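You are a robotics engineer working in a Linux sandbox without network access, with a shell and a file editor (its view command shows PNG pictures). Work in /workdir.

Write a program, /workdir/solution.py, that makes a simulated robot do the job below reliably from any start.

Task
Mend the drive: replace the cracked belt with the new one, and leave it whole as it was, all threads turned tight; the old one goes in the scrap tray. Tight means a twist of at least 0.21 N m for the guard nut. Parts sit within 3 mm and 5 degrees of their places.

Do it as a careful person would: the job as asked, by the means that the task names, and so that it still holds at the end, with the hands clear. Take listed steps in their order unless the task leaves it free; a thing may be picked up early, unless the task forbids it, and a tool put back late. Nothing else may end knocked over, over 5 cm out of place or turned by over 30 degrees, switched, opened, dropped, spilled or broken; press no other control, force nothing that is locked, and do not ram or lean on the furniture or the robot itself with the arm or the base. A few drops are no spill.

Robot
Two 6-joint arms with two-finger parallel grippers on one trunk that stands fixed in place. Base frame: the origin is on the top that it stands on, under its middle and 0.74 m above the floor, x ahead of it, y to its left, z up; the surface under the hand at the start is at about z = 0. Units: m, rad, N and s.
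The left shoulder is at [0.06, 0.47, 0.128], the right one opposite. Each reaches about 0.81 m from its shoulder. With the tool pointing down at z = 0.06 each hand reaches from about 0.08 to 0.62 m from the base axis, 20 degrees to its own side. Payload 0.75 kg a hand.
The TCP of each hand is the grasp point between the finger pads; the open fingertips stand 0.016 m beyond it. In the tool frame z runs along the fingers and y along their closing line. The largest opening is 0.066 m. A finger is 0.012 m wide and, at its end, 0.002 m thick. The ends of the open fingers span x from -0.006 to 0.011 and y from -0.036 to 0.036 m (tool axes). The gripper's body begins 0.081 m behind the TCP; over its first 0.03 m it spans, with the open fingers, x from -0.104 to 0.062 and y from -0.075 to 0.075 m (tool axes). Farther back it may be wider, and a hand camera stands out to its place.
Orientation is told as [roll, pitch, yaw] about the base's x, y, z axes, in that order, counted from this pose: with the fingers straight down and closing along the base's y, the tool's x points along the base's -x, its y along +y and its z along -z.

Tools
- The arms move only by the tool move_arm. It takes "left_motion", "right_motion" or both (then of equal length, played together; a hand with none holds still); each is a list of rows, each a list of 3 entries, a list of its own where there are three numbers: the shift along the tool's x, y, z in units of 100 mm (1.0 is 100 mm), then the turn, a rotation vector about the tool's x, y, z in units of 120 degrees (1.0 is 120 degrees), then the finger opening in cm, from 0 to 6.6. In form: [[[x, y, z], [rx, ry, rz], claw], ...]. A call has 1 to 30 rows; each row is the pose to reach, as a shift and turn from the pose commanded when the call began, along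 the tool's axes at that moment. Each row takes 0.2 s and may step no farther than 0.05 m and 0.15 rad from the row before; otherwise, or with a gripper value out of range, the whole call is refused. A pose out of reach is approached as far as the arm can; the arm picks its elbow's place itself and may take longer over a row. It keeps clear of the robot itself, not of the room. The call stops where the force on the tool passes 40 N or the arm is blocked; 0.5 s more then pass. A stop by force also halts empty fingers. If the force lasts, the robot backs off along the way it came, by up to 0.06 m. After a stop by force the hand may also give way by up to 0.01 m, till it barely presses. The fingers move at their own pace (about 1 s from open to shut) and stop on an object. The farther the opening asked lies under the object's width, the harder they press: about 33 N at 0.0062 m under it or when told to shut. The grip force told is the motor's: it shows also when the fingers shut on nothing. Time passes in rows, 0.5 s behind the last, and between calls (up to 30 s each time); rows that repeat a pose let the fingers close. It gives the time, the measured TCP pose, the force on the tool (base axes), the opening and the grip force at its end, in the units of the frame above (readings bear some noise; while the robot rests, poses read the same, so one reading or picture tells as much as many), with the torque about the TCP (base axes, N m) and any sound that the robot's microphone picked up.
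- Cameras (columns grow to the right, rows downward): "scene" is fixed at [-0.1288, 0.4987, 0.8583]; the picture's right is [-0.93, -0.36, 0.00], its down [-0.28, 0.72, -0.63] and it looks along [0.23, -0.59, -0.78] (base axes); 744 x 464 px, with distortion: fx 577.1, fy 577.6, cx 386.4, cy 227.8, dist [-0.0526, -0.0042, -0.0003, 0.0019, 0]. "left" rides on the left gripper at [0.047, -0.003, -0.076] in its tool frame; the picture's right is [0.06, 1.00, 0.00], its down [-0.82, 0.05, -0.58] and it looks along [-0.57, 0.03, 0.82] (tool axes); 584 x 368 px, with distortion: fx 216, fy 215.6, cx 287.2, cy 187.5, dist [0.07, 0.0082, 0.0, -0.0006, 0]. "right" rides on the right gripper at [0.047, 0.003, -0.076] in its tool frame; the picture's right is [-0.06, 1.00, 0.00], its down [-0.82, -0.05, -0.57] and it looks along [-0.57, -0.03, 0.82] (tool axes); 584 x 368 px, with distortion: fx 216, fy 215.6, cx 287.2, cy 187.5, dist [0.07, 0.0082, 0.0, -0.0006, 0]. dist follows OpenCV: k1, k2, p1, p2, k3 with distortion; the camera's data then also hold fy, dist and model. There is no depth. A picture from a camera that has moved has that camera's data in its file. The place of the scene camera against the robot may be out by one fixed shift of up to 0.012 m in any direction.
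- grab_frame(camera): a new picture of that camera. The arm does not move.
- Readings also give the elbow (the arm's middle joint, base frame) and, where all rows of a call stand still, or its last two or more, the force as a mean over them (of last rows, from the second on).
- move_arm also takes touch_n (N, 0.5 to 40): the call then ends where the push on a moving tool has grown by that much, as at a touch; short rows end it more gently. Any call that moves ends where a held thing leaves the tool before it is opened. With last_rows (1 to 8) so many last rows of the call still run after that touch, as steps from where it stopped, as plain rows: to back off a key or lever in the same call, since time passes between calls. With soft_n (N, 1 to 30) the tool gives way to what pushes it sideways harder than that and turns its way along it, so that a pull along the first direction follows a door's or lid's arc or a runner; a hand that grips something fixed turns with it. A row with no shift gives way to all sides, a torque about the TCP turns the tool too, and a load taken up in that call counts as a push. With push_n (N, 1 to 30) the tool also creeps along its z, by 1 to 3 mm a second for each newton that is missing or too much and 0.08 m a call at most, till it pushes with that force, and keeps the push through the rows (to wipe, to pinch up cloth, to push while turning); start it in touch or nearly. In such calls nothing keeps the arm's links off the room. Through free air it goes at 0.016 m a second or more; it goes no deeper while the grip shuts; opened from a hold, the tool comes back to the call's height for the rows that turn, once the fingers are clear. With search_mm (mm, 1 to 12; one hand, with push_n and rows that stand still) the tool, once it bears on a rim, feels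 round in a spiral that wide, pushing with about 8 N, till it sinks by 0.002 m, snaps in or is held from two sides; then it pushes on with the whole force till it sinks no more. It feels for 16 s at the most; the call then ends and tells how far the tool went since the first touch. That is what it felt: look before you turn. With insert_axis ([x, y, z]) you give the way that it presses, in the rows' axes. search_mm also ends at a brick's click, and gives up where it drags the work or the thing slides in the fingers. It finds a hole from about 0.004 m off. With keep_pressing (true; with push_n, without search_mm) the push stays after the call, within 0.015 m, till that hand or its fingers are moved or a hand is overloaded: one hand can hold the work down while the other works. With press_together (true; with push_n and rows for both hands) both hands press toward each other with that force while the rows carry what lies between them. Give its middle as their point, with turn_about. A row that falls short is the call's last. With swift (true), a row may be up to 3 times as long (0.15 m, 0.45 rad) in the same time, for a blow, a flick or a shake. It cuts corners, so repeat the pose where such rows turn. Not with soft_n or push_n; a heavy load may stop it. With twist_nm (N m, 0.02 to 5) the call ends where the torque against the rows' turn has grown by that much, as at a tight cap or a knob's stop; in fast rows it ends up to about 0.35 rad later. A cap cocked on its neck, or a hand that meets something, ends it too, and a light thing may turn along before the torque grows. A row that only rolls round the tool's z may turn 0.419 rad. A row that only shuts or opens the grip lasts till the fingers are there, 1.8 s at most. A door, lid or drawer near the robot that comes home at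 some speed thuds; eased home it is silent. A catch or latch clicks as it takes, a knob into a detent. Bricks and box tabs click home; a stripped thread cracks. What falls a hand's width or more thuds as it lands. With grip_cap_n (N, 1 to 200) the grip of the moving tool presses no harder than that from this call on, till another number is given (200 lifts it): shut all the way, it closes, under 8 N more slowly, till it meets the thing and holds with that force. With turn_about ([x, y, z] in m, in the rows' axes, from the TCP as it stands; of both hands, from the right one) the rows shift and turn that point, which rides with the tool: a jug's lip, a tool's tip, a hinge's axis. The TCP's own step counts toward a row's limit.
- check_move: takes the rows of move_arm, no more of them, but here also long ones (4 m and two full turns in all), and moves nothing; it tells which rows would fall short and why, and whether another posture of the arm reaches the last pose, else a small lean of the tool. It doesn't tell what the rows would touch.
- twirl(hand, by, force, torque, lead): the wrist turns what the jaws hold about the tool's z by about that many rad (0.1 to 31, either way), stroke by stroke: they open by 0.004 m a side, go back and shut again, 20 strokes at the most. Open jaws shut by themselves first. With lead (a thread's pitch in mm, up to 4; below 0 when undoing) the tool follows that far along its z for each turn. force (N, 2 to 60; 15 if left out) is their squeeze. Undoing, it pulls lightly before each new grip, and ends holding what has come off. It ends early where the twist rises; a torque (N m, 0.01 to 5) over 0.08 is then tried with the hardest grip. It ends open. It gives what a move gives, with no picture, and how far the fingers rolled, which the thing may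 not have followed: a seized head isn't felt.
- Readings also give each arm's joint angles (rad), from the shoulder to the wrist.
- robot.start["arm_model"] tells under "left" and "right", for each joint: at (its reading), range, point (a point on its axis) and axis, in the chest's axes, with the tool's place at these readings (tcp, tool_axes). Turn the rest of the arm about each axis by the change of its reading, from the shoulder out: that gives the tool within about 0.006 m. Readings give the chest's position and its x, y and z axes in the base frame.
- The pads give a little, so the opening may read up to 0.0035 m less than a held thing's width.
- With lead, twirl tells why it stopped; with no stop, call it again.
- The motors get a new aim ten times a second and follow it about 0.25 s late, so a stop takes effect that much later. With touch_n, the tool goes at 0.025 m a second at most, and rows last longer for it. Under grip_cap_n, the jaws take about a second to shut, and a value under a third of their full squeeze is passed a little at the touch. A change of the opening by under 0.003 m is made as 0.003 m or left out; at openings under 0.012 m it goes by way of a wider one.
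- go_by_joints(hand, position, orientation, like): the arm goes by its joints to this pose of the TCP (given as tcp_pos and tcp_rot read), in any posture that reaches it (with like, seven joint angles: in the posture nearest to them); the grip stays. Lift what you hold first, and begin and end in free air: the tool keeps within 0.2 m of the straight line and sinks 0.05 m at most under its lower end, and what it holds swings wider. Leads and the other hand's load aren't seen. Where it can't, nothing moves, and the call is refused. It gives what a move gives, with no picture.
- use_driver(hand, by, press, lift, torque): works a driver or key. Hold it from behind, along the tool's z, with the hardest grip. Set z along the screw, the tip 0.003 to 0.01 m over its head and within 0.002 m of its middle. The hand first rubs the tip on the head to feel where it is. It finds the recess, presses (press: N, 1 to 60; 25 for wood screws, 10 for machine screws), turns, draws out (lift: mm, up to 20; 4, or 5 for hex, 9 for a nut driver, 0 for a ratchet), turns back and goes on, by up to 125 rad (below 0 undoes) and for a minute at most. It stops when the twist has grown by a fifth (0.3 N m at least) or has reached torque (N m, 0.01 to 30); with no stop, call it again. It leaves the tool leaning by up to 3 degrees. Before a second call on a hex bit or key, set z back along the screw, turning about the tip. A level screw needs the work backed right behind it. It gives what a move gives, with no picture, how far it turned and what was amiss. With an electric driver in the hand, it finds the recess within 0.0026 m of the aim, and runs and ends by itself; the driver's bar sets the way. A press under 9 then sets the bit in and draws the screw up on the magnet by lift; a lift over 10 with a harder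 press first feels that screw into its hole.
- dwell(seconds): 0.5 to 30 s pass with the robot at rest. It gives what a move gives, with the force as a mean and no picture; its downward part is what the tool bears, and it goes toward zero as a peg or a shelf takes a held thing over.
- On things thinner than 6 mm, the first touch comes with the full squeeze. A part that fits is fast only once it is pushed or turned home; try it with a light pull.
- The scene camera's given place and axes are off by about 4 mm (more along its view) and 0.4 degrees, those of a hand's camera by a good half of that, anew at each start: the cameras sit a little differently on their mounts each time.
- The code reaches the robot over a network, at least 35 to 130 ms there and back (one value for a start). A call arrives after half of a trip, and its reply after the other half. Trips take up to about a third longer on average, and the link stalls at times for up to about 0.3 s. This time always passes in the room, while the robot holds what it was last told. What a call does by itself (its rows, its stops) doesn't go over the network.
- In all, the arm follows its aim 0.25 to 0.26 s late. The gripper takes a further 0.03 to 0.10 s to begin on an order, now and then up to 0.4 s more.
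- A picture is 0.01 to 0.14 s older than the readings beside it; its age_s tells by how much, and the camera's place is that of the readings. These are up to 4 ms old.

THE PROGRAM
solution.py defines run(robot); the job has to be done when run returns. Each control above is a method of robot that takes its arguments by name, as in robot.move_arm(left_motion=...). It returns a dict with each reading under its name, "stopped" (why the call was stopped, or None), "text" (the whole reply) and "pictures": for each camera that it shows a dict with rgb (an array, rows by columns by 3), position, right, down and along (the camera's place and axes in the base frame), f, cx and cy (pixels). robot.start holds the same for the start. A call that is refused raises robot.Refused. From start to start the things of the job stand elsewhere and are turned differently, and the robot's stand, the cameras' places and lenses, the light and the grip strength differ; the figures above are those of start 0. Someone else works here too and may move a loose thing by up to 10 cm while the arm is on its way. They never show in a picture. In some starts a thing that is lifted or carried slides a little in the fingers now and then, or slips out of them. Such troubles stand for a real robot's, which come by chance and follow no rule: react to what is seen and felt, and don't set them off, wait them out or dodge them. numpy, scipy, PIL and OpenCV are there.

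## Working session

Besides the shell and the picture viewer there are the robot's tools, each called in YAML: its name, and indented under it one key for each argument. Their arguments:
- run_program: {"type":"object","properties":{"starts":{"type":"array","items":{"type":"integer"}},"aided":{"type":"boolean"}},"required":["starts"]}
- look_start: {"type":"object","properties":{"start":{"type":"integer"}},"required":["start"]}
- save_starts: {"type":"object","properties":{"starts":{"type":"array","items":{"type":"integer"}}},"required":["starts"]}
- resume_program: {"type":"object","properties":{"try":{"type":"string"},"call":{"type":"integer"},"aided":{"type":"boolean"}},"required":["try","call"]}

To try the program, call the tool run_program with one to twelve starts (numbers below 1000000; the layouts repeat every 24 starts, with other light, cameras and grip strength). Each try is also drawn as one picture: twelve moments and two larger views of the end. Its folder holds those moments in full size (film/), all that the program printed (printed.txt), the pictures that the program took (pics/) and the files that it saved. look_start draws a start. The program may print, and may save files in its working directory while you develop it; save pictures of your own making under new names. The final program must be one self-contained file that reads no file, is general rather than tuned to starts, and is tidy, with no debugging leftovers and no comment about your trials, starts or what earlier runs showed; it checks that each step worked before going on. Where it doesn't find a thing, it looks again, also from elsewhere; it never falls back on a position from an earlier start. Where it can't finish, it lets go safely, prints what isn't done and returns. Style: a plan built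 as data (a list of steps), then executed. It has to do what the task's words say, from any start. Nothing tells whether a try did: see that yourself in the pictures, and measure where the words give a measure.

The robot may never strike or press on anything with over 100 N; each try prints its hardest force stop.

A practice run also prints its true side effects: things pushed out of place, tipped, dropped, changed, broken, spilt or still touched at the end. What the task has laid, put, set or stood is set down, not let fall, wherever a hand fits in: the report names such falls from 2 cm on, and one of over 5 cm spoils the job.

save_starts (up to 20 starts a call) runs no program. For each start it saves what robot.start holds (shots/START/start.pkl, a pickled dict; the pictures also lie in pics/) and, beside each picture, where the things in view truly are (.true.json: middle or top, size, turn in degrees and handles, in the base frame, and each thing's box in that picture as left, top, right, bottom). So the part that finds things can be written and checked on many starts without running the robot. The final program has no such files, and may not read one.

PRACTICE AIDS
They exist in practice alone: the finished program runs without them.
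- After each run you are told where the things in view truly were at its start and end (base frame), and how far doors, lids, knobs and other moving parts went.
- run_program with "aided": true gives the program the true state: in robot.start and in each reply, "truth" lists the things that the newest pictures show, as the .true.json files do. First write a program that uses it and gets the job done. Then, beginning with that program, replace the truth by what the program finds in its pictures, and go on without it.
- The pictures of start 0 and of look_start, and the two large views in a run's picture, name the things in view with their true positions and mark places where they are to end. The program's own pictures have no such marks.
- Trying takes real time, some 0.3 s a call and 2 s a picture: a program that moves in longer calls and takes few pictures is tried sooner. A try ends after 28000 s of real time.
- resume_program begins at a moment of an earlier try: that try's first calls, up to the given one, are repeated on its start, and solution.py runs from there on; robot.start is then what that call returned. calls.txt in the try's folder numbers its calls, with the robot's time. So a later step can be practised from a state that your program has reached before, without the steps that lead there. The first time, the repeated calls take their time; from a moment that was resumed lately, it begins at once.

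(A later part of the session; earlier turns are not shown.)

```bash
cd /workdir && cat src/f_*.py src/g_*.py
```

```text
# ---------------------------------------------------------------- seeing

GRID = 4 * MM
CELLS = np.stack(np.meshgrid(np.arange(-0.3, 0.7, GRID), np.arange(-0.75, 0.75, GRID), indexing="ij"), -1)
GOOD_SHARE = 0.7


def top_view(picture, values, z, placed):
    """A map of a picture's values on the level plane z; nan where fingers or placed shapes are in the way."""
    coarse = np.stack(np.meshgrid(np.arange(1.5, picture.width, 4), np.arange(1.5, picture.height, 4)), -1)
    covered = cast(placed, picture.camera[:3, 3], picture.rays(coarse))[0].reshape(coarse.shape[:2]) < np.inf
    covered = cv2.resize(covered.astype(np.float32), (picture.width, picture.height)) + picture.hidden
    values = np.where(cv2.dilate(covered, np.ones((9, 9))) > 0.5, np.nan, values).astype(np.float32)
    return picture.sample(picture.project(np.dstack([CELLS, np.full(CELLS.shape[:2], z)])), values, np.nan)


def likenesses(picture, shape, paint, z, placed, allowed=1.0):
    """The level poses at height z where a picture shows most of a paint on a shape and least around it."""
    seen = top_view(picture, paints(picture.image)[..., paint], z + shape.middle[2], placed)
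    size = int(shape.radius / GRID) + 8
    across = np.arange(-2 * size, 2 * size + 1) * GRID / 2
    outside = heights([(shape, np.eye(4))], np.stack(np.meshgrid(across, across, indexing="ij"), -1)) == 0
    apart = ndimage.distance_transform_edt(outside) * GRID / 2
    yaws, scores = np.arange(0, 360, 6) if shape.radius > 0.06 else [0], []
    for yaw in yaws:
        turned = ndimage.rotate(apart, yaw, reshape=False, order=1, cval=1)[::2, ::2]
        on, off = [band / band.sum() for band in (turned < 3 * MM, (turned > 11 * MM) & (turned < 26 * MM))]
        scores.append(cv2.filter2D(np.nan_to_num(seen), -1, on) - cv2.filter2D(np.nan_to_num(seen, nan=0.3), -1, off))
    scores, best = np.array(scores) * allowed, []
    while len(best) < 3 and scores.max() > 0.15:
        k, i, j = np.unravel_index(scores.argmax(), scores.shape)
        best.append(flat(*CELLS[i, j], z, yaws[k] * DEG))
        alike = np.abs(wrap(np.array(yaws) - yaws[k], 360)) < 60
        scores[alike] *= length(CELLS - CELLS[i, j]) > 0.04
    return best


class Scene:
    """The bodies on the table, and how pictures correct what is known of them."""

    def __init__(self):
        self.belief = Belief()
        self.bodies = []

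    def add(self, kind, *details):
        self.bodies.append(kind(self.belief, *details))
        return self.bodies[-1]

    def known(self, but=()):
        return [body for body in self.bodies if body.is_placed() and body not in but]

    def placed(self, but=()):
        return [(body.shape, body.pose()) for body in self.known(but)]

    def match(self, arm, picture, wanted, rough=(), needed=()):
        """Correct the belief by those wanted bodies that the picture shows about where they should be.

        Returns the pixels of outline seen of each. Nothing is corrected unless the needed ones are among them.
        """
        wanted = [body for body in wanted if body.is_placed()]
        while wanted:
            mean, cov, seen = fit(self.belief, arm, picture, self.known(), wanted, [b for b in rough if b in wanted])
            misfits = [body for body, (size, share) in seen.items() if size > 15 and share < GOOD_SHARE]
            worst = min(misfits, key=lambda body: seen[body][1], default=None)
            if worst in needed or any(seen[body][0] < 60 for body in needed):
                break
            if worst is None:
                self.belief.mean, self.belief.cov = mean, cov
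                return {body: size for body, (size, _) in seen.items() if size > 15}
            wanted.remove(worst)
        picture.camera = arm.eye()
        return {}


# ---------------------------------------------------------------- where there is room

HOVER = 35 * MM
HIGHEST = 0.31
CLUTTER_HEIGHT = 0.28


def grown(values, radius):
    size = 2 * round(radius / GRID) + 1
    return cv2.dilate(values.astype(np.float32), cv2.getStructuringElement(cv2.MORPH_ELLIPSE, (size, size)))


def cell_of(points):
    index = ((points[..., :2] - CELLS[0, 0]) / GRID + 0.5).astype(int)
    return np.clip(index[..., 0], 0, CELLS.shape[0] - 1), np.clip(index[..., 1], 0, CELLS.shape[1] - 1)


def hand_probes(claw, load=None, held=None):
    """Points on a hand with open fingers, and on a load that it holds."""
    finger = FINGER.probes + [0, claw / 2, 0]
    return np.vstack([PALM.probes, finger, finger * [1, -1, 1]] + ([apply(held, load.shape.probes)] if load else []))


def strain(arm, T):
    """How awkward a tool pose is for an arm; infinite where it cannot work."""
    _, reach, _, _, _, swing = arm.polar(T)
    stretch = max(arm.stretch(T), arm.stretch(raised(T, HOVER)))
    if stretch > 0.592 or reach < 0.15 or abs(swing) > 166 * DEG:
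        return np.inf
    return 2 * ramp(stretch, 0.44, 0.592) ** 2 + 2 * ramp(reach, 0.24, 0.15) ** 2 + 0.1 * swing ** 2 + tilt(T)


class Bench(Scene):
    """The scene with a map of the table: where it is blank, and where unknown things stand."""

    def __init__(self):
        super().__init__()
        self.blank = self.clutter = np.zeros(CELLS.shape[:2])

    def map_table(self, pictures):
        votes = np.zeros((3, *CELLS.shape[:2]))
        for picture in pictures:
            grey, top = picture.image.mean(-1), picture.image.max(-1)
            grain = np.abs(cv2.GaussianBlur(grey, (0, 0), 1) - cv2.GaussianBlur(grey, (0, 0), 3)) / (grey + 0.1)
            blank = (grey > 0.42) & (picture.image.min(-1) > 0.85 * top) & (grain < 0.022)
            floor = (picture.image[..., 1] > 1.15 * picture.image[..., 0]) & (grey < 0.5)
            seen = top_view(picture, blank + 2.0 * floor, 0, self.placed())
            slant = length(CELLS - picture.camera[:2, 3]) / picture.camera[2, 3]
            votes += np.array([np.abs(seen - 1) < 0.3, seen > 1.7, np.isfinite(seen)]) * (slant < 1.7) / (1 + slant ** 2) ** 2
        floor, blank = votes[1] > 0.5 * votes[2], votes[0] > 0.65 * votes[2]
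        floor = grown(ndimage.binary_opening(floor, iterations=4), 16 * MM) > 0
        known = grown(heights(self.placed(), CELLS), 12 * MM) > 0
        patches, _ = ndimage.label((votes[2] > 0) & ~blank & ~floor & ~known)
        large = np.bincount(patches.ravel()) > 40
        clutter = -grown(-grown((patches > 0) & large[patches], 44 * MM), 36 * MM) > 0
        self.blank = ((votes[2] > 0) | known) & ~floor & ~clutter
        self.clutter = np.minimum(4 * GRID * ndimage.distance_transform_edt(clutter), CLUTTER_HEIGHT)

    def hazard(self, but=()):
        """A function that tells how near probes on the tool come to anything, at each of some tool poses."""
        solid = heights(self.placed(but), CELLS)
        layers = [(weight, np.where(tops > 0, tops + margin, -1))
                  for weight, margin, tops in ((5, 0, solid), (1, 5 * MM, grown(solid, 8 * MM)),
                                               (0.3, 10 * MM, grown(solid, 16 * MM)), (0.1, 18 * MM, grown(solid, 28 * MM)),
                                               (0.5, 10 * MM, self.clutter), (0.2, 15 * MM, grown(self.clutter, 20 * MM)))]

        def rate(poses, probes):
            points = probes @ np.swapaxes(poses[:, :3, :3], 1, 2) + poses[:, None, :3, 3]
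            cells = cell_of(points)
            touches = [(weight, (points[..., 2] < tops[cells]).sum(1)) for weight, tops in layers]
            return sum(weight * np.log2(1 + count) / 2 for weight, count in touches) + 5 * (points[..., 2] < -2 * MM).any(1)
        return rate

    def route(self, arm, goal):
        """The polar corners of a short way to goal that keeps clear of everything."""
        start, end = arm.polar(arm.pose()), arm.polar(goal)
        rate = self.hazard([arm.load])
        probes = hand_probes(max(arm.claw, arm.gap), arm.load, arm.load and inv(arm.pose()) @ arm.load.pose())
        low, routes = max(start[2], end[2]), []
        for z, first, last, detour, turned in product(np.arange(low, max(low, HIGHEST) + 0.02, 0.03), (0, 0.3), (1, 0.7),
                                                      (0, -0.07, 0.07), (0.5, 0, 1)):
            corners = start + np.outer([first, 0.5, last, 1], end - start)
            corners[:3, 2] = z
            corners[1, 1] = max(corners[1, 1] + detour, 0.18)
            corners[:3, 5] = start[5] + (end - start)[5] * np.interp([first, 0.5, last], [0, 0.5, 1], [0, turned, 1])
            corners[:3, 5] += (turned != 0.5) * (start[0] + (end - start)[0] * turned - corners[:3, 0]) * [0, 1, 0]
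            poses = arm.way(corners, 25 * MM)
            if arm.stretch(poses).max() < max(0.595, arm.stretch(poses[0])) + MM and np.abs(corners[:, 5]).max() < 172 * DEG:
                routes.append((len(poses) * 0.1 + rate(poses, probes).sum(), corners))
        if not routes:
            raise Trouble(f"the {arm.side} arm has no way there")
        return min(routes, key=lambda route: route[0])[1]

    def easiest(self, choices, but, claw, load=None):
        """The choice with the least strain and hazard among (choice, arm, tool poses, extra cost)."""
        rate, rated = self.hazard(but), []
        for choice, arm, poses, extra in choices:
            probes = hand_probes(claw, load, load and inv(arm.pose()) @ load.pose())
            cost = extra + sum(strain(arm, T) for T in poses)
            if np.isfinite(cost):
                rated.append((cost + rate(np.array(poses), probes).sum(), choice))
        if not rated:
            raise Trouble("no hand reaches there")
        return min(rated, key=lambda entry: entry[0])[1]

    def parking(self, arm, part, grip, reserved=()):
        """A blank place on the table for a part, as near to where it is as there is room."""
        taken = heights(self.placed([part]) + list(reserved), CELLS) > 0
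        room = np.minimum(ndimage.distance_transform_edt(~taken), ndimage.distance_transform_edt(self.blank) + 3) * GRID
        spots = CELLS[::3, ::3][room[::3, ::3] > 30 * MM]
        spots = spots[np.abs(length(spots - arm.shoulder[:2]) - 0.33) < 0.15]
        now, choices = part.pose(), []
        outline = part.shape.probes
        for turn in np.arange(-90, 91, 15) * DEG if isinstance(part, Guard) else [0]:
            yaw = heading(now) + turn
            free = room[cell_of(spots[:, None] + apply(flat(yaw=yaw), outline)[:, :2])].min(1)
            cost = 4 * length(spots - now[:2, 3]) + 0.3 * abs(turn) + 2 * ramp(free, 40 * MM, 18 * MM) ** 2
            for k in np.flatnonzero(free > 18 * MM):
                facing = yaw if isinstance(part, Guard) else arm.polar(flat(*spots[k]))[0]
                choices.append((cost[k], flat(*spots[k], 0, facing)))
        choices.sort(key=lambda choice: choice[0])
        return self.easiest([(T, arm, [T @ grip], cost) for cost, T in choices[:600]], [part], part.claw)
```

```bash
cd /workdir && cat src/h_*.py
```

```text
# ---------------------------------------------------------------- the job

REST = np.array([0, 0.25, HIGHEST, 0, 0, 0])
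TABLE_MIDDLE = flat(0.15)
HIGH_VIEWS = [(0.22, 0.28, 0), (0.30, 0.29, 80), (0.30, 0.29, -80)]
LOW_VIEWS = [(0.28, 0.19, 30), (0.36, 0.19, -25), (0.45, 0.18, 0)]
IN_HAND = np.array([1.5 * MM, 0.4 * MM, 1.5 * MM, 0.8 * DEG, 3 * DEG, 0.8 * DEG])
NUDGES = np.array([[0, 0], [0, 0], [0, 1.5], [0, -1.5], [1.5, 0], [-1.5, 0]]) * MM
PITCH = 1.25 * MM
THREAD = 5.6 * 2 * np.pi
FREE_NUT = 7 * MM
TIGHT = 0.21


class Job(Bench):
    def __init__(self, robot):
        super().__init__()
        self.arms = [Arm(robot, self.belief, side) for side in ("left", "right")]
        self.add(Body, "stand", STAND).put(None, np.eye(4), np.zeros(6))
        self.drive, self.wheels = self.add(Part, "drive", DRIVE), self.add(Body, "pulleys", WHEELS)
        self.guard = self.add(Guard, "guard", GUARD).belongs(self.drive, 0, 90).mount()
        self.nuts = [self.add(Nut, name, NUT).belongs(self.drive, x, 108).mount()
                     for name, x in (("first nut", -STUD_X), ("second nut", STUD_X))]
        self.flanges = [self.add(Flange, size + " flange", FLANGES[size]).belongs(self.wheels, x, 73).mount()
                        for size, (x, _) in PULLEYS.items()]
        self.old_belt = self.add(Belt, "cracked belt", BELT).belongs(self.wheels, 0, 56).mount()
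        self.new_belt = self.add(NewBelt, "new belt", BELT).belongs(self.wheels, 0, 56)
        self.tray = self.add(Tray, "scrap tray", TRAY)
        self.near, self.far = self.arms

    def named(self, name):
        return next(body for body in self.bodies if body.name == name)

    # ---- looking

    def landmarks(self):
        mounted = [part for part in (self.guard, *self.nuts) if part.parent is part.owner]
        if self.guard not in mounted:
            mounted = [part for part in (*self.flanges, self.old_belt, self.new_belt) if part.parent is part.owner]
        return [self.drive, *mounted]

    def look(self, arm, *parts, rough=(), picture=None):
        """Correct the belief by a picture; True if it shows the given parts about where they should be."""
        picture = picture or arm.picture()
        if arm.load in parts:
            self.belief.loosen(arm.load.slots, IN_HAND * [1, 1, 1, 1, 1, len(arm.load.turns) < 4])
        others = [body for body in self.landmarks() if body not in parts]
        return bool(self.match(arm, picture, [*parts, *others], rough, parts))

    def spot(self, arm, picture, part, z=0.0, allowed=1.0):
        """Seek a part in a picture, lying level at height z."""
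        for T in likenesses(picture, part.shape, part.paint, z, self.placed([part]), allowed):
            part.put(None, T, spread(10, 0, 0, 6 * (len(part.turns) < 4)))
            if self.look(arm, part, picture=picture):
                return True
            part.seat = None
        return False

    def spot_drive(self, arm, picture):
        nearby = length(CELLS - arm.pose()[:2, 3]) < 0.3
        for T in likenesses(picture, GUARD, YELLOW, self.guard.place[2, 3], self.placed(), nearby):
            self.drive.put(None, T @ inv(self.guard.place), spread(50, 0, 0, 10))
            if self.look(arm, self.guard, rough=[self.drive, self.guard], picture=picture):
                return True
            self.drive.seat = None
        return False

    def sweep(self, around=None):
        """Bring a hand to one viewpoint after another, first those near a place."""
        views = [(arm, np.array([bearing * DEG * -np.sign(arm.shoulder[1]), reach, 0.3, 0, 0, swing * DEG]))
                 for arm in self.arms if not arm.load for bearing in (100, 70, 40, 10)
                 for reach, swing in ((0.22, 0), (0.34, 70), (0.34, -70), (0.42, 0))]
        if around is not None:
            views.sort(key=lambda view: length(apply(view[0].cartesian([view[1]])[0], [-0.05, 0, 0.3]) - around))
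        for arm, view in views:
            goal = arm.cartesian([view])
            if self.hazard()(goal, hand_probes(arm.claw))[0] < 0.5:
                self.travel(arm, goal[0])
                yield arm

    def find(self, part):
        """Look for a part whose place is not known, from more and more viewpoints."""
        if part.is_placed():
            return
        for arm in self.sweep(part.last_place):
            if self.spot(arm, arm.picture(), part):
                return
        raise Trouble(f"the {part.name} is nowhere to be seen")

    def confirm(self, arm, part):
        """Make sure that a part is where it should be."""
        if not (self.look(arm, part) or self.look(arm, part, rough=[part])):
            if not part.parent:
                part.lose()
                self.spot(arm, arm.picture(), part)
            raise Trouble(f"the {part.name} is not where it was")

    # ---- moving

    def go(self, arm, goal, claw=None, pace=35 * MM):
        if not arm.glide(goal, claw, pace):
            raise Trouble(f"the {arm.side} arm was stopped: {arm.stopped}")

    def travel(self, arm, goal):
        for other in self.arms:
            if other is not arm and length(other.polar(other.pose()) - REST) > 0.2:
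                self.pass_along(other, self.route(other, other.cartesian([REST])[0]))
        self.pass_along(arm, self.route(arm, goal))

    def pass_along(self, arm, corners):
        if not arm.move(corners):
            raise Trouble(f"the {arm.side} arm was stopped: {arm.stopped}")

    def hop(self, arm, goal):
        """Go to a polar pose at the greater of the two heights."""
        corners = np.array([arm.polar(arm.pose()), goal, goal])
        corners[:2, 2] = corners[:, 2].max()
        self.pass_along(arm, corners)

    def sink(self, arm, goal, force=8, lowest=-5 * MM, until=lambda: False):
        """Lower the tool along goal's vertical till it bears with that force; returns how high over goal it is."""
        aim = arm.pose(joints=arm.joints + arm.owed)[2, 3] - goal[2, 3]
        while True:
            height = arm.pose()[2, 3] - goal[2, 3]
            lag = height - aim
            if arm.force[2] > force and lag > 0.5 * MM or lag > 15 * MM or height < lowest or until():
                return height
            aim -= 3.5 * MM if height > 3 * MM else 2 * MM
            if not arm.glide(raised(goal, aim), pace=2 * MM, wound=1):
                return arm.pose()[2, 3] - goal[2, 3]

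    # ---- handling

    def reach_for(self, part, arms, goals=lambda grip: []):
        """Set the open fingers round a part, with a grip that also suits the poses that goals gives for it."""
        self.find(part)
        choices = [((arm, grip, turn), arm, [spun(part.pose() @ grip, turn), *goals(grip)], abs(turn) * (len(part.turns) < 4) * 4)
                   for arm in arms for grip in part.grips for turn in part.turns]
        arm, grip, turn = self.easiest(choices, [part, self.old_belt, self.wheels], part.claw)

        def target():
            return spun(part.pose() @ grip, turn)

        if abs(arm.claw - part.claw) > 3 * MM:
            arm.claw = part.claw
        self.travel(arm, raised(target(), HOVER))
        self.confirm(arm, part)
        self.go(arm, raised(target(), 0.6 * HOVER), pace=8 * MM)
        self.go(arm, target(), pace=6 * MM)
        for _ in range(2):
            arm.trim(target(), 1.2 * MM, 2.5 * MM if isinstance(part, Belt) else 1.3 * MM)
            self.confirm(arm, part)
            if length(offset(target(), arm.pose())[:2]) < 2.5 * MM:
                break
        return arm, grip, turn

    def close_on(self, arm, part, grip, turn):
        arm.set_claw(0)
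        if not 0.5 * part.width < arm.gap < part.width + 3 * MM:
            self.open_and_rise(arm, part)
            raise Trouble(f"the fingers did not get hold of the {part.name}")
        tool = arm.pose()
        slip = offset(inv(tool) @ spun(part.pose(), turn, tool[:3, 3]) @ grip)
        part.put(arm, nudge(slip * [1, 0, 1, 0, 1, 0]) @ inv(grip), IN_HAND / 2)
        arm.load, part.grip = part, grip

    def take(self, part, arms, goals=lambda grip: []):
        """Grip a part and lift it clear, unless a hand has it already."""
        if part.parent not in self.arms:
            arm, grip, turn = self.reach_for(part, arms, goals)
            self.close_on(arm, part, grip, turn)
            self.lift(arm)
        return part.parent

    def lift(self, arm):
        self.go(arm, raised(arm.pose(), 22 * MM), pace=4 * MM)
        self.go(arm, raised(arm.pose(), 18 * MM), pace=10 * MM)
        self.check_load(arm)

    def check_load(self, arm):
        """Measure anew how the load lies in the fingers."""
        picture = arm.picture()
        for wider in (0, 2, 4):
            self.belief.loosen(arm.load.slots, wider * IN_HAND * [1, 0.3, 1, 0.3, 1, 0.3])
            if self.look(arm, arm.load, picture=picture):
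                return
        raise Trouble(f"the {arm.load.name} does not lie in the fingers as it should")

    def open_and_rise(self, arm, part):
        arm.load = None
        arm.set_claw(part.claw)
        self.go(arm, raised(arm.pose(), HOVER), pace=8 * MM)

    def let_go(self, arm, parent, z, sigma):
        """Open the fingers, leaving the load level on its support, and see where it has come to lie."""
        part = arm.load
        arm.relax()
        T = part.pose() if parent is None else inv(parent.pose()) @ part.pose()
        part.put(parent, flat(*T[:2, 3], z, heading(T)), sigma * [1, 1, 1, 1, 1, len(part.turns) < 4])
        self.open_and_rise(arm, part)
        self.confirm(arm, part)

    def tool_for(self, arm, T):
        """The tool's pose that puts its load at T."""
        return T @ inv(arm.load.pose()) @ arm.pose()

    def set_down(self, arm, place, parent=None, hover=HOVER):
        self.travel(arm, self.tool_for(arm, raised(place(), hover)))
        self.check_load(arm)
        if parent:
            self.confirm(arm, parent)
        self.go(arm, self.tool_for(arm, raised(place(), 6 * MM)), pace=8 * MM)
        if self.sink(arm, self.tool_for(arm, place()), 6) > 5 * MM:
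            self.lift(arm)
            raise Trouble(f"something is in the way of the {arm.load.name}")
        self.let_go(arm, parent, place()[2, 3], spread(2, 0, 0, 2))

    def park(self, arm):
        part, reserved = arm.load, []
        if self.guard.parent is self.drive:
            facing = min(Guard.grips, key=lambda grip: strain(arm, self.guard.pose() @ grip))
            reserved = [(GUARD, self.parking(arm, self.guard, facing))]
        spot = self.parking(arm, part, part.grip, reserved)
        self.set_down(arm, lambda: spot)

    def insert(self, arm, rest=0.0):
        """Lower the load onto its pin or pins till it is at rest over its place; returns the tool's pose there."""
        part = arm.load
        turn = self.easiest([(turn, arm, [self.tool_for(arm, spun(part.home(), turn))], 0) for turn in part.turns],
                            [part], part.claw)

        def goal(height):
            return self.tool_for(arm, spun(part.home(), turn) @ flat(*shift, height))

        shift = NUDGES[0]
        self.travel(arm, goal(part.entry + 25 * MM))
        for shift in NUDGES:
            self.check_load(arm)
            self.go(arm, goal(part.entry + 4 * MM), pace=7 * MM)
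            for _ in range(2):
                arm.trim(goal(part.entry + 4 * MM), part.play, part.play, 2.5 * MM, 1.2 * DEG)
                self.check_load(arm)
                if length(offset(goal(0), arm.pose())[:2]) < 1.5 * part.play:
                    break
            self.sink(arm, goal(rest), 10)
            self.check_load(arm)
            off = part.off_home()
            if off[2] < rest + 2.5 * MM and (tilt(part.pose()) < 1.5 * DEG or len(part.turns) > 1):
                return goal(rest)
            arm.relax()
            self.go(arm, raised(arm.pose(), part.entry + 10 * MM - off[2]), pace=5 * MM)
        raise Trouble(f"the {part.name} does not go into its place")

    def leave_at_home(self, arm):
        """Let go of a fitted part and check that it sits in its place."""
        part = arm.load
        self.let_go(arm, part.owner, part.place[2, 3], spread(1, 1.5, 1, 0.5))
        off = part.off_home()
        if length(off[:2]) > 2.5 * MM or off[2] > 1.8 * MM or tilt(part.pose()) > 2 * DEG:
            raise Trouble(f"the {part.name} does not sit in its place")
        part.mount()

    # ---- the steps

    def survey(self):
        """Find the drive, the tray and the new belt, learn both arms' errors from them, and map the table."""
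        views = []

        def record(arm):
            views.append((arm, arm.picture()))
            arm.find_mount([picture for other, picture in views if other is arm])
            views[-1][1].camera = arm.eye()
            return views[-1][1]

        def view(arm, towards, reach, z, swing):
            return np.array([arm.polar(towards)[0], reach, z, 0, 0, swing * DEG])

        def draw_map():
            for arm, picture in views:
                picture.camera = arm.pose(joints=picture.joints) @ arm.mount
            self.map_table([picture for _, picture in views])

        for arm in self.arms:
            self.hop(arm, REST - [0, 0, 0, 0, 0, 60 * DEG * np.sign(arm.shoulder[1])])
            record(arm)
        for arm in self.arms:
            if not self.drive.is_placed():
                self.hop(arm, view(arm, TABLE_MIDDLE, *HIGH_VIEWS[0]))
                self.spot_drive(arm, record(arm))
        if not self.drive.is_placed():
            any(self.spot_drive(arm, record(arm)) for arm in self.sweep())
        if not self.drive.is_placed():
            raise Trouble("the drive is nowhere to be seen")
        self.near, self.far = sorted(self.arms, key=lambda arm: arm.stretch(self.drive.pose()))
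        for arm in (self.near, self.far):
            for k, details in enumerate(HIGH_VIEWS):
                self.hop(arm, view(arm, self.drive.pose(), *details))
                picture = record(arm)
                if self.look(arm, rough=[self.drive, self.guard][:2 * (k == 0)], picture=picture):
                    for part in (self.tray, self.new_belt):
                        if not part.is_placed():
                            self.spot(arm, picture, part, 0, length(CELLS - arm.pose()[:2, 3]) < 0.3)
            self.hop(arm, view(arm, self.drive.pose(), *HIGH_VIEWS[0]))
        draw_map()
        for arm in (self.far, self.near):
            for details in LOW_VIEWS:
                self.travel(arm, arm.cartesian([view(arm, self.drive.pose(), *details)])[0])
                picture = record(arm)
                self.look(arm, picture=picture)
                for part in (self.tray, self.new_belt):
                    if not part.is_placed():
                        self.spot(arm, picture, part, 0, length(CELLS - arm.pose()[:2, 3]) < 0.3)
        self.find(self.tray)
        self.find(self.new_belt)
        draw_map()

    def unscrew(self, nut):
        arm = self.near
        if nut.parent is self.drive:
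            arm, grip, turn = self.reach_for(nut, [arm])
            for _ in range(3):
                self.spin(arm, nut, -(THREAD + np.pi) * (1 - nut.off_home()[2] / FREE_NUT) - np.pi)
                arm.roll([(arm.roll_room().mean(), 0, nut.claw)])
                nut.put(self.drive, raised(nut.place, FREE_NUT), spread(0.3, 3, 0.5, 0))
                self.confirm(arm, nut)
                if nut.off_home()[2] > FREE_NUT - 0.8 * MM:
                    break
            else:
                self.open_and_rise(arm, nut)
                raise Trouble(f"the {nut.name} does not come loose")
            turn = heading(arm.pose()) - heading(nut.pose() @ grip)
            arm.trim(spun(nut.pose() @ grip, turn), 1 * MM, 1 * MM)
            self.close_on(arm, nut, grip, turn)
            self.lift(arm)
        self.park(self.take(nut, self.arms))

    def spin(self, arm, nut, angle, **options):
        """Turn a nut by about an angle, stroke by stroke; ends with open fingers, or early where it is stopped."""
        shut, clear = nut.width - 9 * MM, nut.width + 9 * MM
        room = arm.roll_room()[::int(np.sign(angle))]
        stroke = room[1] - room[0]
        arm.roll([(room[0], 0, nut.claw)])
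        for left in range(int(np.ceil(angle / stroke)), 0, -1):
            advance = stroke / (2 * np.pi) * PITCH
            arm.roll([(0, 0, shut), (stroke, advance, shut)], **options)
            stopped = arm.stopped
            arm.roll([(0, 0, clear)] + [(-stroke, 0, clear)] * (left > 1 and not stopped))
            if stopped:
                return False
        return True

    def remove_guard(self):
        self.park(self.take(self.guard, self.arms))

    def inspect_pulleys(self):
        """Find out which way round the pulleys sit."""
        arm = self.near
        for reach, z, swing in ((0.28, 0.18, 0), (0.36, 0.17, 0), (0.3, 0.2, 30)):
            self.travel(arm, arm.cartesian([[arm.polar(self.drive.pose())[0], reach, z, 0, 0, swing * DEG]])[0])
            picture = arm.picture()
            for yaw in (0, np.pi):
                self.wheels.put(self.drive, flat(yaw=yaw), np.zeros(6))
                if self.look(arm, *self.flanges, picture=picture):
                    return
        raise Trouble("the pulleys are not where they should be")

    def remove_flange(self, flange):
        self.park(self.take(flange, self.arms))

    def scrap(self, belt):
        self.find(self.tray)

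        def places():
            return [self.tray.pose() @ flat(0, 0, 8 * MM, yaw * DEG) @ flat(*-BELT.middle[:2]) for yaw in (0, 180)]

        def easier(grip):
            return min(range(2), key=lambda k: min(strain(arm, places()[k] @ grip) for arm in self.arms))

        arm = self.take(belt, self.arms, lambda grip: [places()[easier(grip)] @ grip])
        way_round = easier(belt.grip)
        self.set_down(arm, lambda: places()[way_round], self.tray, 55 * MM)

    def fit_belt(self, belt):
        arm = self.take(belt, self.arms, lambda grip: [belt.home() @ grip] * 2)
        small, radius = (value * MM for value in PULLEYS["small"])
        tip = flat(small + radius - 5 * MM)

        def goal(x, z, pitch, yaw=0.0):
            """The tool's pose with the belt's small end moved by x and z, pitched there and swung on its pulley."""
            T = tip @ pose((x, shift, z), rot([0, pitch, 0])) @ inv(tip)
            return self.tool_for(arm, belt.home() @ spun(T, yaw, np.array([small, 0, 0])))

        shift = 0
        self.travel(arm, goal(0, belt.entry + 22 * MM, 0))
        for shift in np.array([0, 0, 1.5, -1.5, 0]) * MM:
            self.check_load(arm)
            above = (8 * MM, belt.entry + 4 * MM, 7 * DEG)
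            self.go(arm, goal(*above), pace=7 * MM)
            for _ in range(2):
                arm.trim(goal(*above), 0.6 * MM, 2.5 * MM, 3 * MM)
                self.check_load(arm)
            self.sink(arm, goal(8 * MM, 7 * MM, 7 * DEG), 10, 2 * MM)
            arm.glide(goal(-2.5 * MM, 7 * MM, 7 * DEG), pace=2 * MM, wound=1)
            arm.move([arm.polar(goal(-2.5 * MM, z * MM, pitch * DEG)) for z, pitch in ((6, 5), (4, 3), (1, 1.5))],
                     pace=1.5 * MM, wound=1)
            for swing in np.array([1.5, 3, 0]) * DEG:
                if self.sink(arm, goal(-1 * MM, 0, 0), 13) < 4 * MM or not swing:
                    break
                aim = arm.pose(joints=arm.joints + arm.owed)[2, 3] - goal(0, 0, 0)[2, 3]
                arm.move([arm.polar(goal(-1 * MM, aim, 0, share * swing)) for share in (1, -1, 0)], pace=0.6 * MM, wound=1)
            self.check_load(arm)
            if belt.off_home()[2] < 3 * MM and tilt(belt.pose()) < 2.5 * DEG:
                return self.leave_at_home(arm)
            arm.relax()
            self.go(arm, raised(arm.pose(), belt.entry + 12 * MM - belt.off_home()[2]), pace=5 * MM)
        raise Trouble("the new belt does not go over the pulleys")

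    def fit_flange(self, flange):
        arm = self.take(flange, self.arms, lambda grip: [])
        arm.heard = ""
        self.sink(arm, self.insert(arm), 36, until=lambda: "snap" in arm.heard)
        if "snap" not in arm.heard:
            arm.send([(np.zeros(6), 0)] * 6, push_n=30)
        if "snap" not in arm.heard:
            raise Trouble(f"the {flange.name} does not snap home")
        self.leave_at_home(arm)

    def fit_guard(self):
        arm = self.take(self.guard, self.arms, lambda grip: [self.guard.home() @ grip])
        self.insert(arm)
        self.leave_at_home(arm)

    def screw_on(self, nut):
        if nut.parent is not self.drive:
            arm = self.take(nut, [self.near])
            self.insert(arm, FREE_NUT)
            arm.relax()
            nut.put(self.drive, raised(nut.place, FREE_NUT), spread(0.3, 1, 0.5, 0))
            self.open_and_rise(arm, nut)
        arm, grip, turn = self.reach_for(nut, [self.near])
        self.spin(arm, nut, THREAD * nut.off_home()[2] / FREE_NUT - 2.5 * np.pi)
        for _ in range(4):
            self.spin(arm, nut, 3 * np.pi, twist_nm=0.12, rate=0.25)
            twist = self.tighten(arm, nut)
            if twist > TIGHT + 0.02:
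                break
        arm.roll([(arm.roll_room().mean(), 0, nut.claw)])
        self.open_and_rise(arm, nut)
        nut.put(self.drive, nut.place, spread(0.3, 3, 0.5, 0))
        self.confirm(arm, nut)
        if twist <= TIGHT + 0.02 or nut.off_home()[2] > 1.2 * MM:
            raise Trouble(f"the {nut.name} is not tight")
        nut.mount()

    def tighten(self, arm, nut):
        """Turn a nut on in small steps till it resists enough; returns the twist that it has taken."""
        def twist():
            return arm.torque @ arm.pose()[:3, 2]

        arm.roll([(arm.roll_room().mean() - 50 * DEG, 0, nut.width + 9 * MM)])
        idle = []
        for _ in range(4):
            arm.roll([(5 * DEG, 0, arm.claw)] * 2)
            idle.append(-twist())
        arm.set_claw(0)
        twists = [0, 0]
        for _ in range(14):
            arm.roll([(5 * DEG, 0, 0)] * 2)
            twists.append(-twist() - np.mean(idle))
            if np.mean(twists[-2:]) > TIGHT + 0.07:
                break
        arm.roll([(-2 * DEG, 0, 0), (-2 * DEG, 0, nut.width + 9 * MM)])
        return np.convolve(twists, [0.5, 0.5]).max()

    def clear_hands(self):
        for arm in self.arms:
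            self.travel(arm, arm.cartesian([REST])[0])

    # ---- when a step fails

    def recover(self):
        """Take note of a part that has left the fingers, and get the hands off the work."""
        for arm in self.arms:
            if arm.load and arm.gap < 0.4 * arm.load.width:
                arm.load.lose()
                arm.load = None
                arm.set_claw(40 * MM)


PLAN = [("look over the table", Job.survey),
        ("take off the first nut", Job.unscrew, "first nut"),
        ("take off the second nut", Job.unscrew, "second nut"),
        ("take off the guard", Job.remove_guard),
        ("look at the pulleys", Job.inspect_pulleys),
        ("take off the large flange", Job.remove_flange, "large flange"),
        ("take off the small flange", Job.remove_flange, "small flange"),
        ("put the cracked belt in the scrap tray", Job.scrap, "cracked belt"),
        ("fit the new belt", Job.fit_belt, "new belt"),
        ("press on the large flange", Job.fit_flange, "large flange"),
        ("press on the small flange", Job.fit_flange, "small flange"),
        ("put on the guard", Job.fit_guard),
        ("screw the first nut tight", Job.screw_on, "first nut"),
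        ("screw the second nut tight", Job.screw_on, "second nut"),
        ("take the hands away", Job.clear_hands)]


def carry_out(job, steps):
    """Do the steps in order, each up to four times; returns those that are not done."""
    for number, (title, action, *names) in enumerate(steps):
        for _ in range(4):
            try:
                action(job, *map(job.named, names))
                break
            except Trouble as trouble:
                print(f"{title}: {trouble}")
                job.recover()
        else:
            return steps[number:]
    return []


def run(robot):
    job = Job(robot)
    undone = carry_out(job, PLAN)
    if undone:
        print("Not done: " + "; ".join(step[0] for step in undone))
```

```bash
cd /workdir && cat dev/b.sh; cat dev/ctx.sh; ls dev; cat dev/hooks.py 2>/dev/null | head -200
```

```text
#!/bin/bash
# usage: b.sh [RUN STEP [STOP [extra.py]]]  -> solution.py with development hooks;  b.sh final -> plain
cd /workdir
if [ "$1" = final ]; then cat src/[a-z]_*.py > solution.py; else
{ cat src/[a-z]_*.py dev/hooks.py
if [ -n "$1" ] && [ "$1" != - ]; then echo "RESUME = ('$1', '$2')"; grep "^== $2 " runs/$1/dev.txt | head -1 >&2; else echo "RESUME = None"; fi
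echo "STOP = ${3:-None}"; [ -n "$4" ] && cat $4; } > solution.py; fi
python3 -m py_compile solution.py
#!/bin/bash
# ctx.sh RUN FROMCALL TOCALL : the log between two calls
awk -v a=$2 -v b=$3 '{ if (match($0,/^  \.[0-9]+/)) n=substr($1,2)+0; else if ($1=="fit") n=int($2); if (n>=a && n<=b) print }' /workdir/runs/$1/dev.txt | sed 's/_trimmed>//; s/carry_out>//; s/, [a-z ]* 0\/0.00//g' | cut -c1-${4:-175}
again.py
an1.py
an2.py
an3.py
an4.py
b.sh
ctx.sh
devlib.py
edge0.py
explore.py
hooks.py
kin0.py
lib0.py
m1.py
m10.py
m2.py
m3.py
m4.py
m5.py
m6.py
m7.py
m8.py
m9.py
maps.py
mk.sh
mont.py
old_solution.py
plot.py
pp.sh
replay.py
survey0.py
t1.py
t10.py
t11.py
t12.py
t13.py
t14.py
t2.py
t3.py
t4.py
t5.py
t6.py
t7.py
t8.py
t9.py
top.py
vis0.py


# ================================================================ development only
import pickle, time, os, sys, traceback
np.set_printoptions(suppress=True, linewidth=200)
DEV = {'out': None, 'log': None, 'job': None, 'overlay': 'bad'}
def say(*a): print(*a, file=DEV['out'] or sys.stdout, flush=True)
def mmdeg(d): return np.r_[d[:3] / MM, d[3:] / DEG].round(1)
def pack(r):
    r = dict(r)
    if r.get('pictures'):
        r['pictures'] = {k: dict(p, rgb=cv2.imencode('.png', np.asarray(p['rgb']), [cv2.IMWRITE_PNG_COMPRESSION, 1])[1]) for k, p in r['pictures'].items()}
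    return r
def unpack(r):
    r = dict(r)
    if r.get('pictures'):
        r['pictures'] = {k: dict(p, rgb=cv2.imdecode(p['rgb'], 1)) for k, p in r['pictures'].items()}
    return r
class Log:
    def __init__(s, robot, n=0, keep=True):
        s.r = robot; s.start = robot.start; s.Refused = robot.Refused; s.n = n; s.truth = robot.start.get('truth') or []
        s.clock = robot.start.get('clock', 0); s.file = open('log.pkl', 'wb') if keep else None
        s.write(('start', n, robot.start))
    def write(s, e):
        if s.file: pickle.dump((e[0], e[1], pack(e[2])), s.file); s.file.flush()
    def __getattr__(s, n):
        if n.startswith('__') or n == 'r': raise AttributeError(n)
        f = getattr(s.r, n)
        def g(**kw):
            r = f(**kw); s.n += 1; s.write((n, kw, r)); s.clock = r.get('clock', s.clock)
            if r.get('truth'): s.truth = r['truth']
            if n != 'grab_frame':
                side = 'left' if 'left_motion' in kw or kw.get('hand') == 'left' else 'right'
                extra = [l for l in r['text'].split('\n') if l and not l.startswith(('left_', 'right_', 'clock', 'chest', 'left j', 'right j', 'stops so far'))]
                who = [f.name for f in traceback.extract_stack() if f.name not in ('g', 'send', 'follow', 'move', 'glide', 'go', 'wrapped', 'pass_along')][-2:]
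                say('  .%d %.0fs %s %s rows %d' % (s.n, s.clock, '>'.join(who), side[0], len(kw.get(side + '_motion', []))), (np.array(r[side + '_tcp_pos']) * 1000).round(1), 'F', r[side + '_wrist_force'], 'Tz', r[side + '_torque'][2],
                    'gap %.1f' % (r[side + '_finger_gap'] * 1000), ('!! ' + ' | '.join(extra)) if extra else '')
            return r
        return g
def overlay(p, z=2):
    im = cv2.resize(p.rgb, None, fx=z, fy=z, interpolation=cv2.INTER_CUBIC)
    if hasattr(p, 'fitted'):
        e, s, ok = p.fitted
        for k, u in enumerate(e.pixels):
            col = (0, 0, 255) if ok[k] < .3 else (0, 255, 255) if abs(s[k]) < 1.5 else (255, 0, 255)
            cv2.circle(im, tuple((((u + .5) * z - .5) * 16).round().astype(int)), 12, col, -1, cv2.LINE_AA, 4)
    return im
def _kind(name):
    for k in ('guard nut', 'belt guard', 'flange', 'new belt', 'cracked belt', 'scrap tray'):
        if k.split()[-1] == name.split()[-1] and (k.split()[-1] != 'belt' or k == name): return k
def truth_miss(body):
    k = _kind(body.name)
    if not k or not body.is_placed(): return ''
    T = body.pose(); c = apply(T, body.shape.middle)
    ts = [t for t in DEV['log'].truth if k in t['name'] and 'centre' in t]
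    if not ts: return ''
    t = min(ts, key=lambda t: length(np.array(t['centre']) - c))
    return ' err%s %.1f tilt %s/%.1f' % (((c - t['centre']) * 1000).round(1), wrap(heading(T) / DEG - t['yaw'], 180) if len(getattr(body, 'turns', [0])) < 4 else 0, t['tilt'], tilt(T) / DEG)
_fit = fit
def fit(belief, camera, picture, bodies, wanted, rough=()):
    r = _fit(belief, camera, picture, bodies, wanted, rough)
    picture.count = getattr(picture, 'count', 0) + 1
    bad = any(size > 15 and share < GOOD_SHARE for size, share in r[2].values())
    say('    fit %d.%d %s%s' % (DEV['log'].n, picture.count, camera.side[0], ' rough' if rough else ''), ', '.join('%s %d/%.2f' % (b.name, *v) for b, v in r[2].items()), 'BAD' if bad else '')
    if DEV['overlay'] == 'all' or bad and DEV['overlay'] == 'bad': cv2.imwrite('fit%04d_%d.jpg' % (DEV['log'].n, picture.count), overlay(picture)[..., ::-1])
    return r
_look = Job.look
def _looked(self, arm, *parts, **kw):
    before = arm.pose(); r = _look(self, arm, *parts, **kw)
    say('    look', r, 'arm', mmdeg(offset(arm.pose(), before)), '|'.join(p.name + truth_miss(p) + (' off%s' % mmdeg(p.off_home()) if getattr(p, 'owner', None) and p.is_placed() and p.owner.is_placed() and length(p.off_home()[:2]) < .03 else '') for p in parts))
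    return r
Job.look = _looked
_trim = Arm.trim
def _trimmed(self, goal, *a, **kw):
    e = mmdeg(offset(self.pose(), goal)); r = _trim(self, goal, *a, **kw)
    say('    trim', r, e, '->', mmdeg(offset(self.pose(), goal))); return r
Arm.trim = _trimmed
class _P(pickle.Pickler):
    def persistent_id(s, o):
        if isinstance(o, Log): return 'ROBOT'
        if isinstance(o, (type, Shape)):
            for k, v in globals().items():
                if v is o and (isinstance(o, Shape) or getattr(o, '__module__', '') == __name__): return k
            for k, v in FLANGES.items():
                if v is o: return 'FLANGES ' + k
class _U(pickle.Unpickler):
    def persistent_load(s, k): return s.robot if k == 'ROBOT' else FLANGES[k[8:]] if k.startswith('FLANGES ') else globals()[k]
def dump_state(o, path):
    with open(path, 'wb') as f: _P(f, 2).dump(o)
def load_state(path, robot=None):
    u = _U(open(path, 'rb')); u.robot = robot; return u.load()
def _step(k, title, action):
    def wrapped(job, *a):
        log = DEV['log']; t0 = time.process_time(); DEV['step'] = k
        say('== %02d %s (call %d, %.0f s)' % (k, title, log.n, log.clock))
        if log.file and not os.path.exists('state%02d.pkl' % k): dump_state((log.n, job), 'state%02d.pkl' % k)
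        try: action(job, *a)
        except Trouble as e:
            say('!! TROUBLE', title, e); raise
        say('   cpu %.1f' % (time.process_time() - t0))
    return wrapped
PLAN = [(s[0], _step(k, s[0], s[1]), *s[2:]) for k, s in enumerate(PLAN)]
_take = Job.take
def _taken(self, *a):
    r = _take(self, *a); name = 'state%02dt.pkl' % DEV['step']
    if DEV['log'].file and not os.path.exists(name):
        dump_state((DEV['log'].n, self), name); say('== %02dt taken (call %d)' % (DEV['step'], DEV['log'].n))
    return r
Job.take = _taken
def run(robot, keep=True):
    if keep: DEV['out'] = open('dev.txt', 'w')
    DEV['log'] = log = Log(robot, keep=keep)
    try:
        if RESUME:
            log.n, job = load_state('/workdir/runs/%s/state%s.pkl' % RESUME, log)
        else:
            job = Job(log)
        DEV['job'] = job
        if 'main' in globals(): return main(job)
        undone = carry_out(job, PLAN[int(RESUME[1][:2]) if RESUME else 0:STOP])
        if undone: print('Not done:', undone[0][0])
    except Exception:
        say(traceback.format_exc()); print(traceback.format_exc()[-700:])
    finally:
        say('== end (call %d, %.0f s)' % (log.n, log.clock))
```

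```bash
cd /workdir && dev/ctx.sh runs/021_start2 205 275 | cut -c1-220
```

```text
awk: fatal: cannot open file `/workdir/runs/runs/021_start2/dev.txt' for reading: No such file or directory
```

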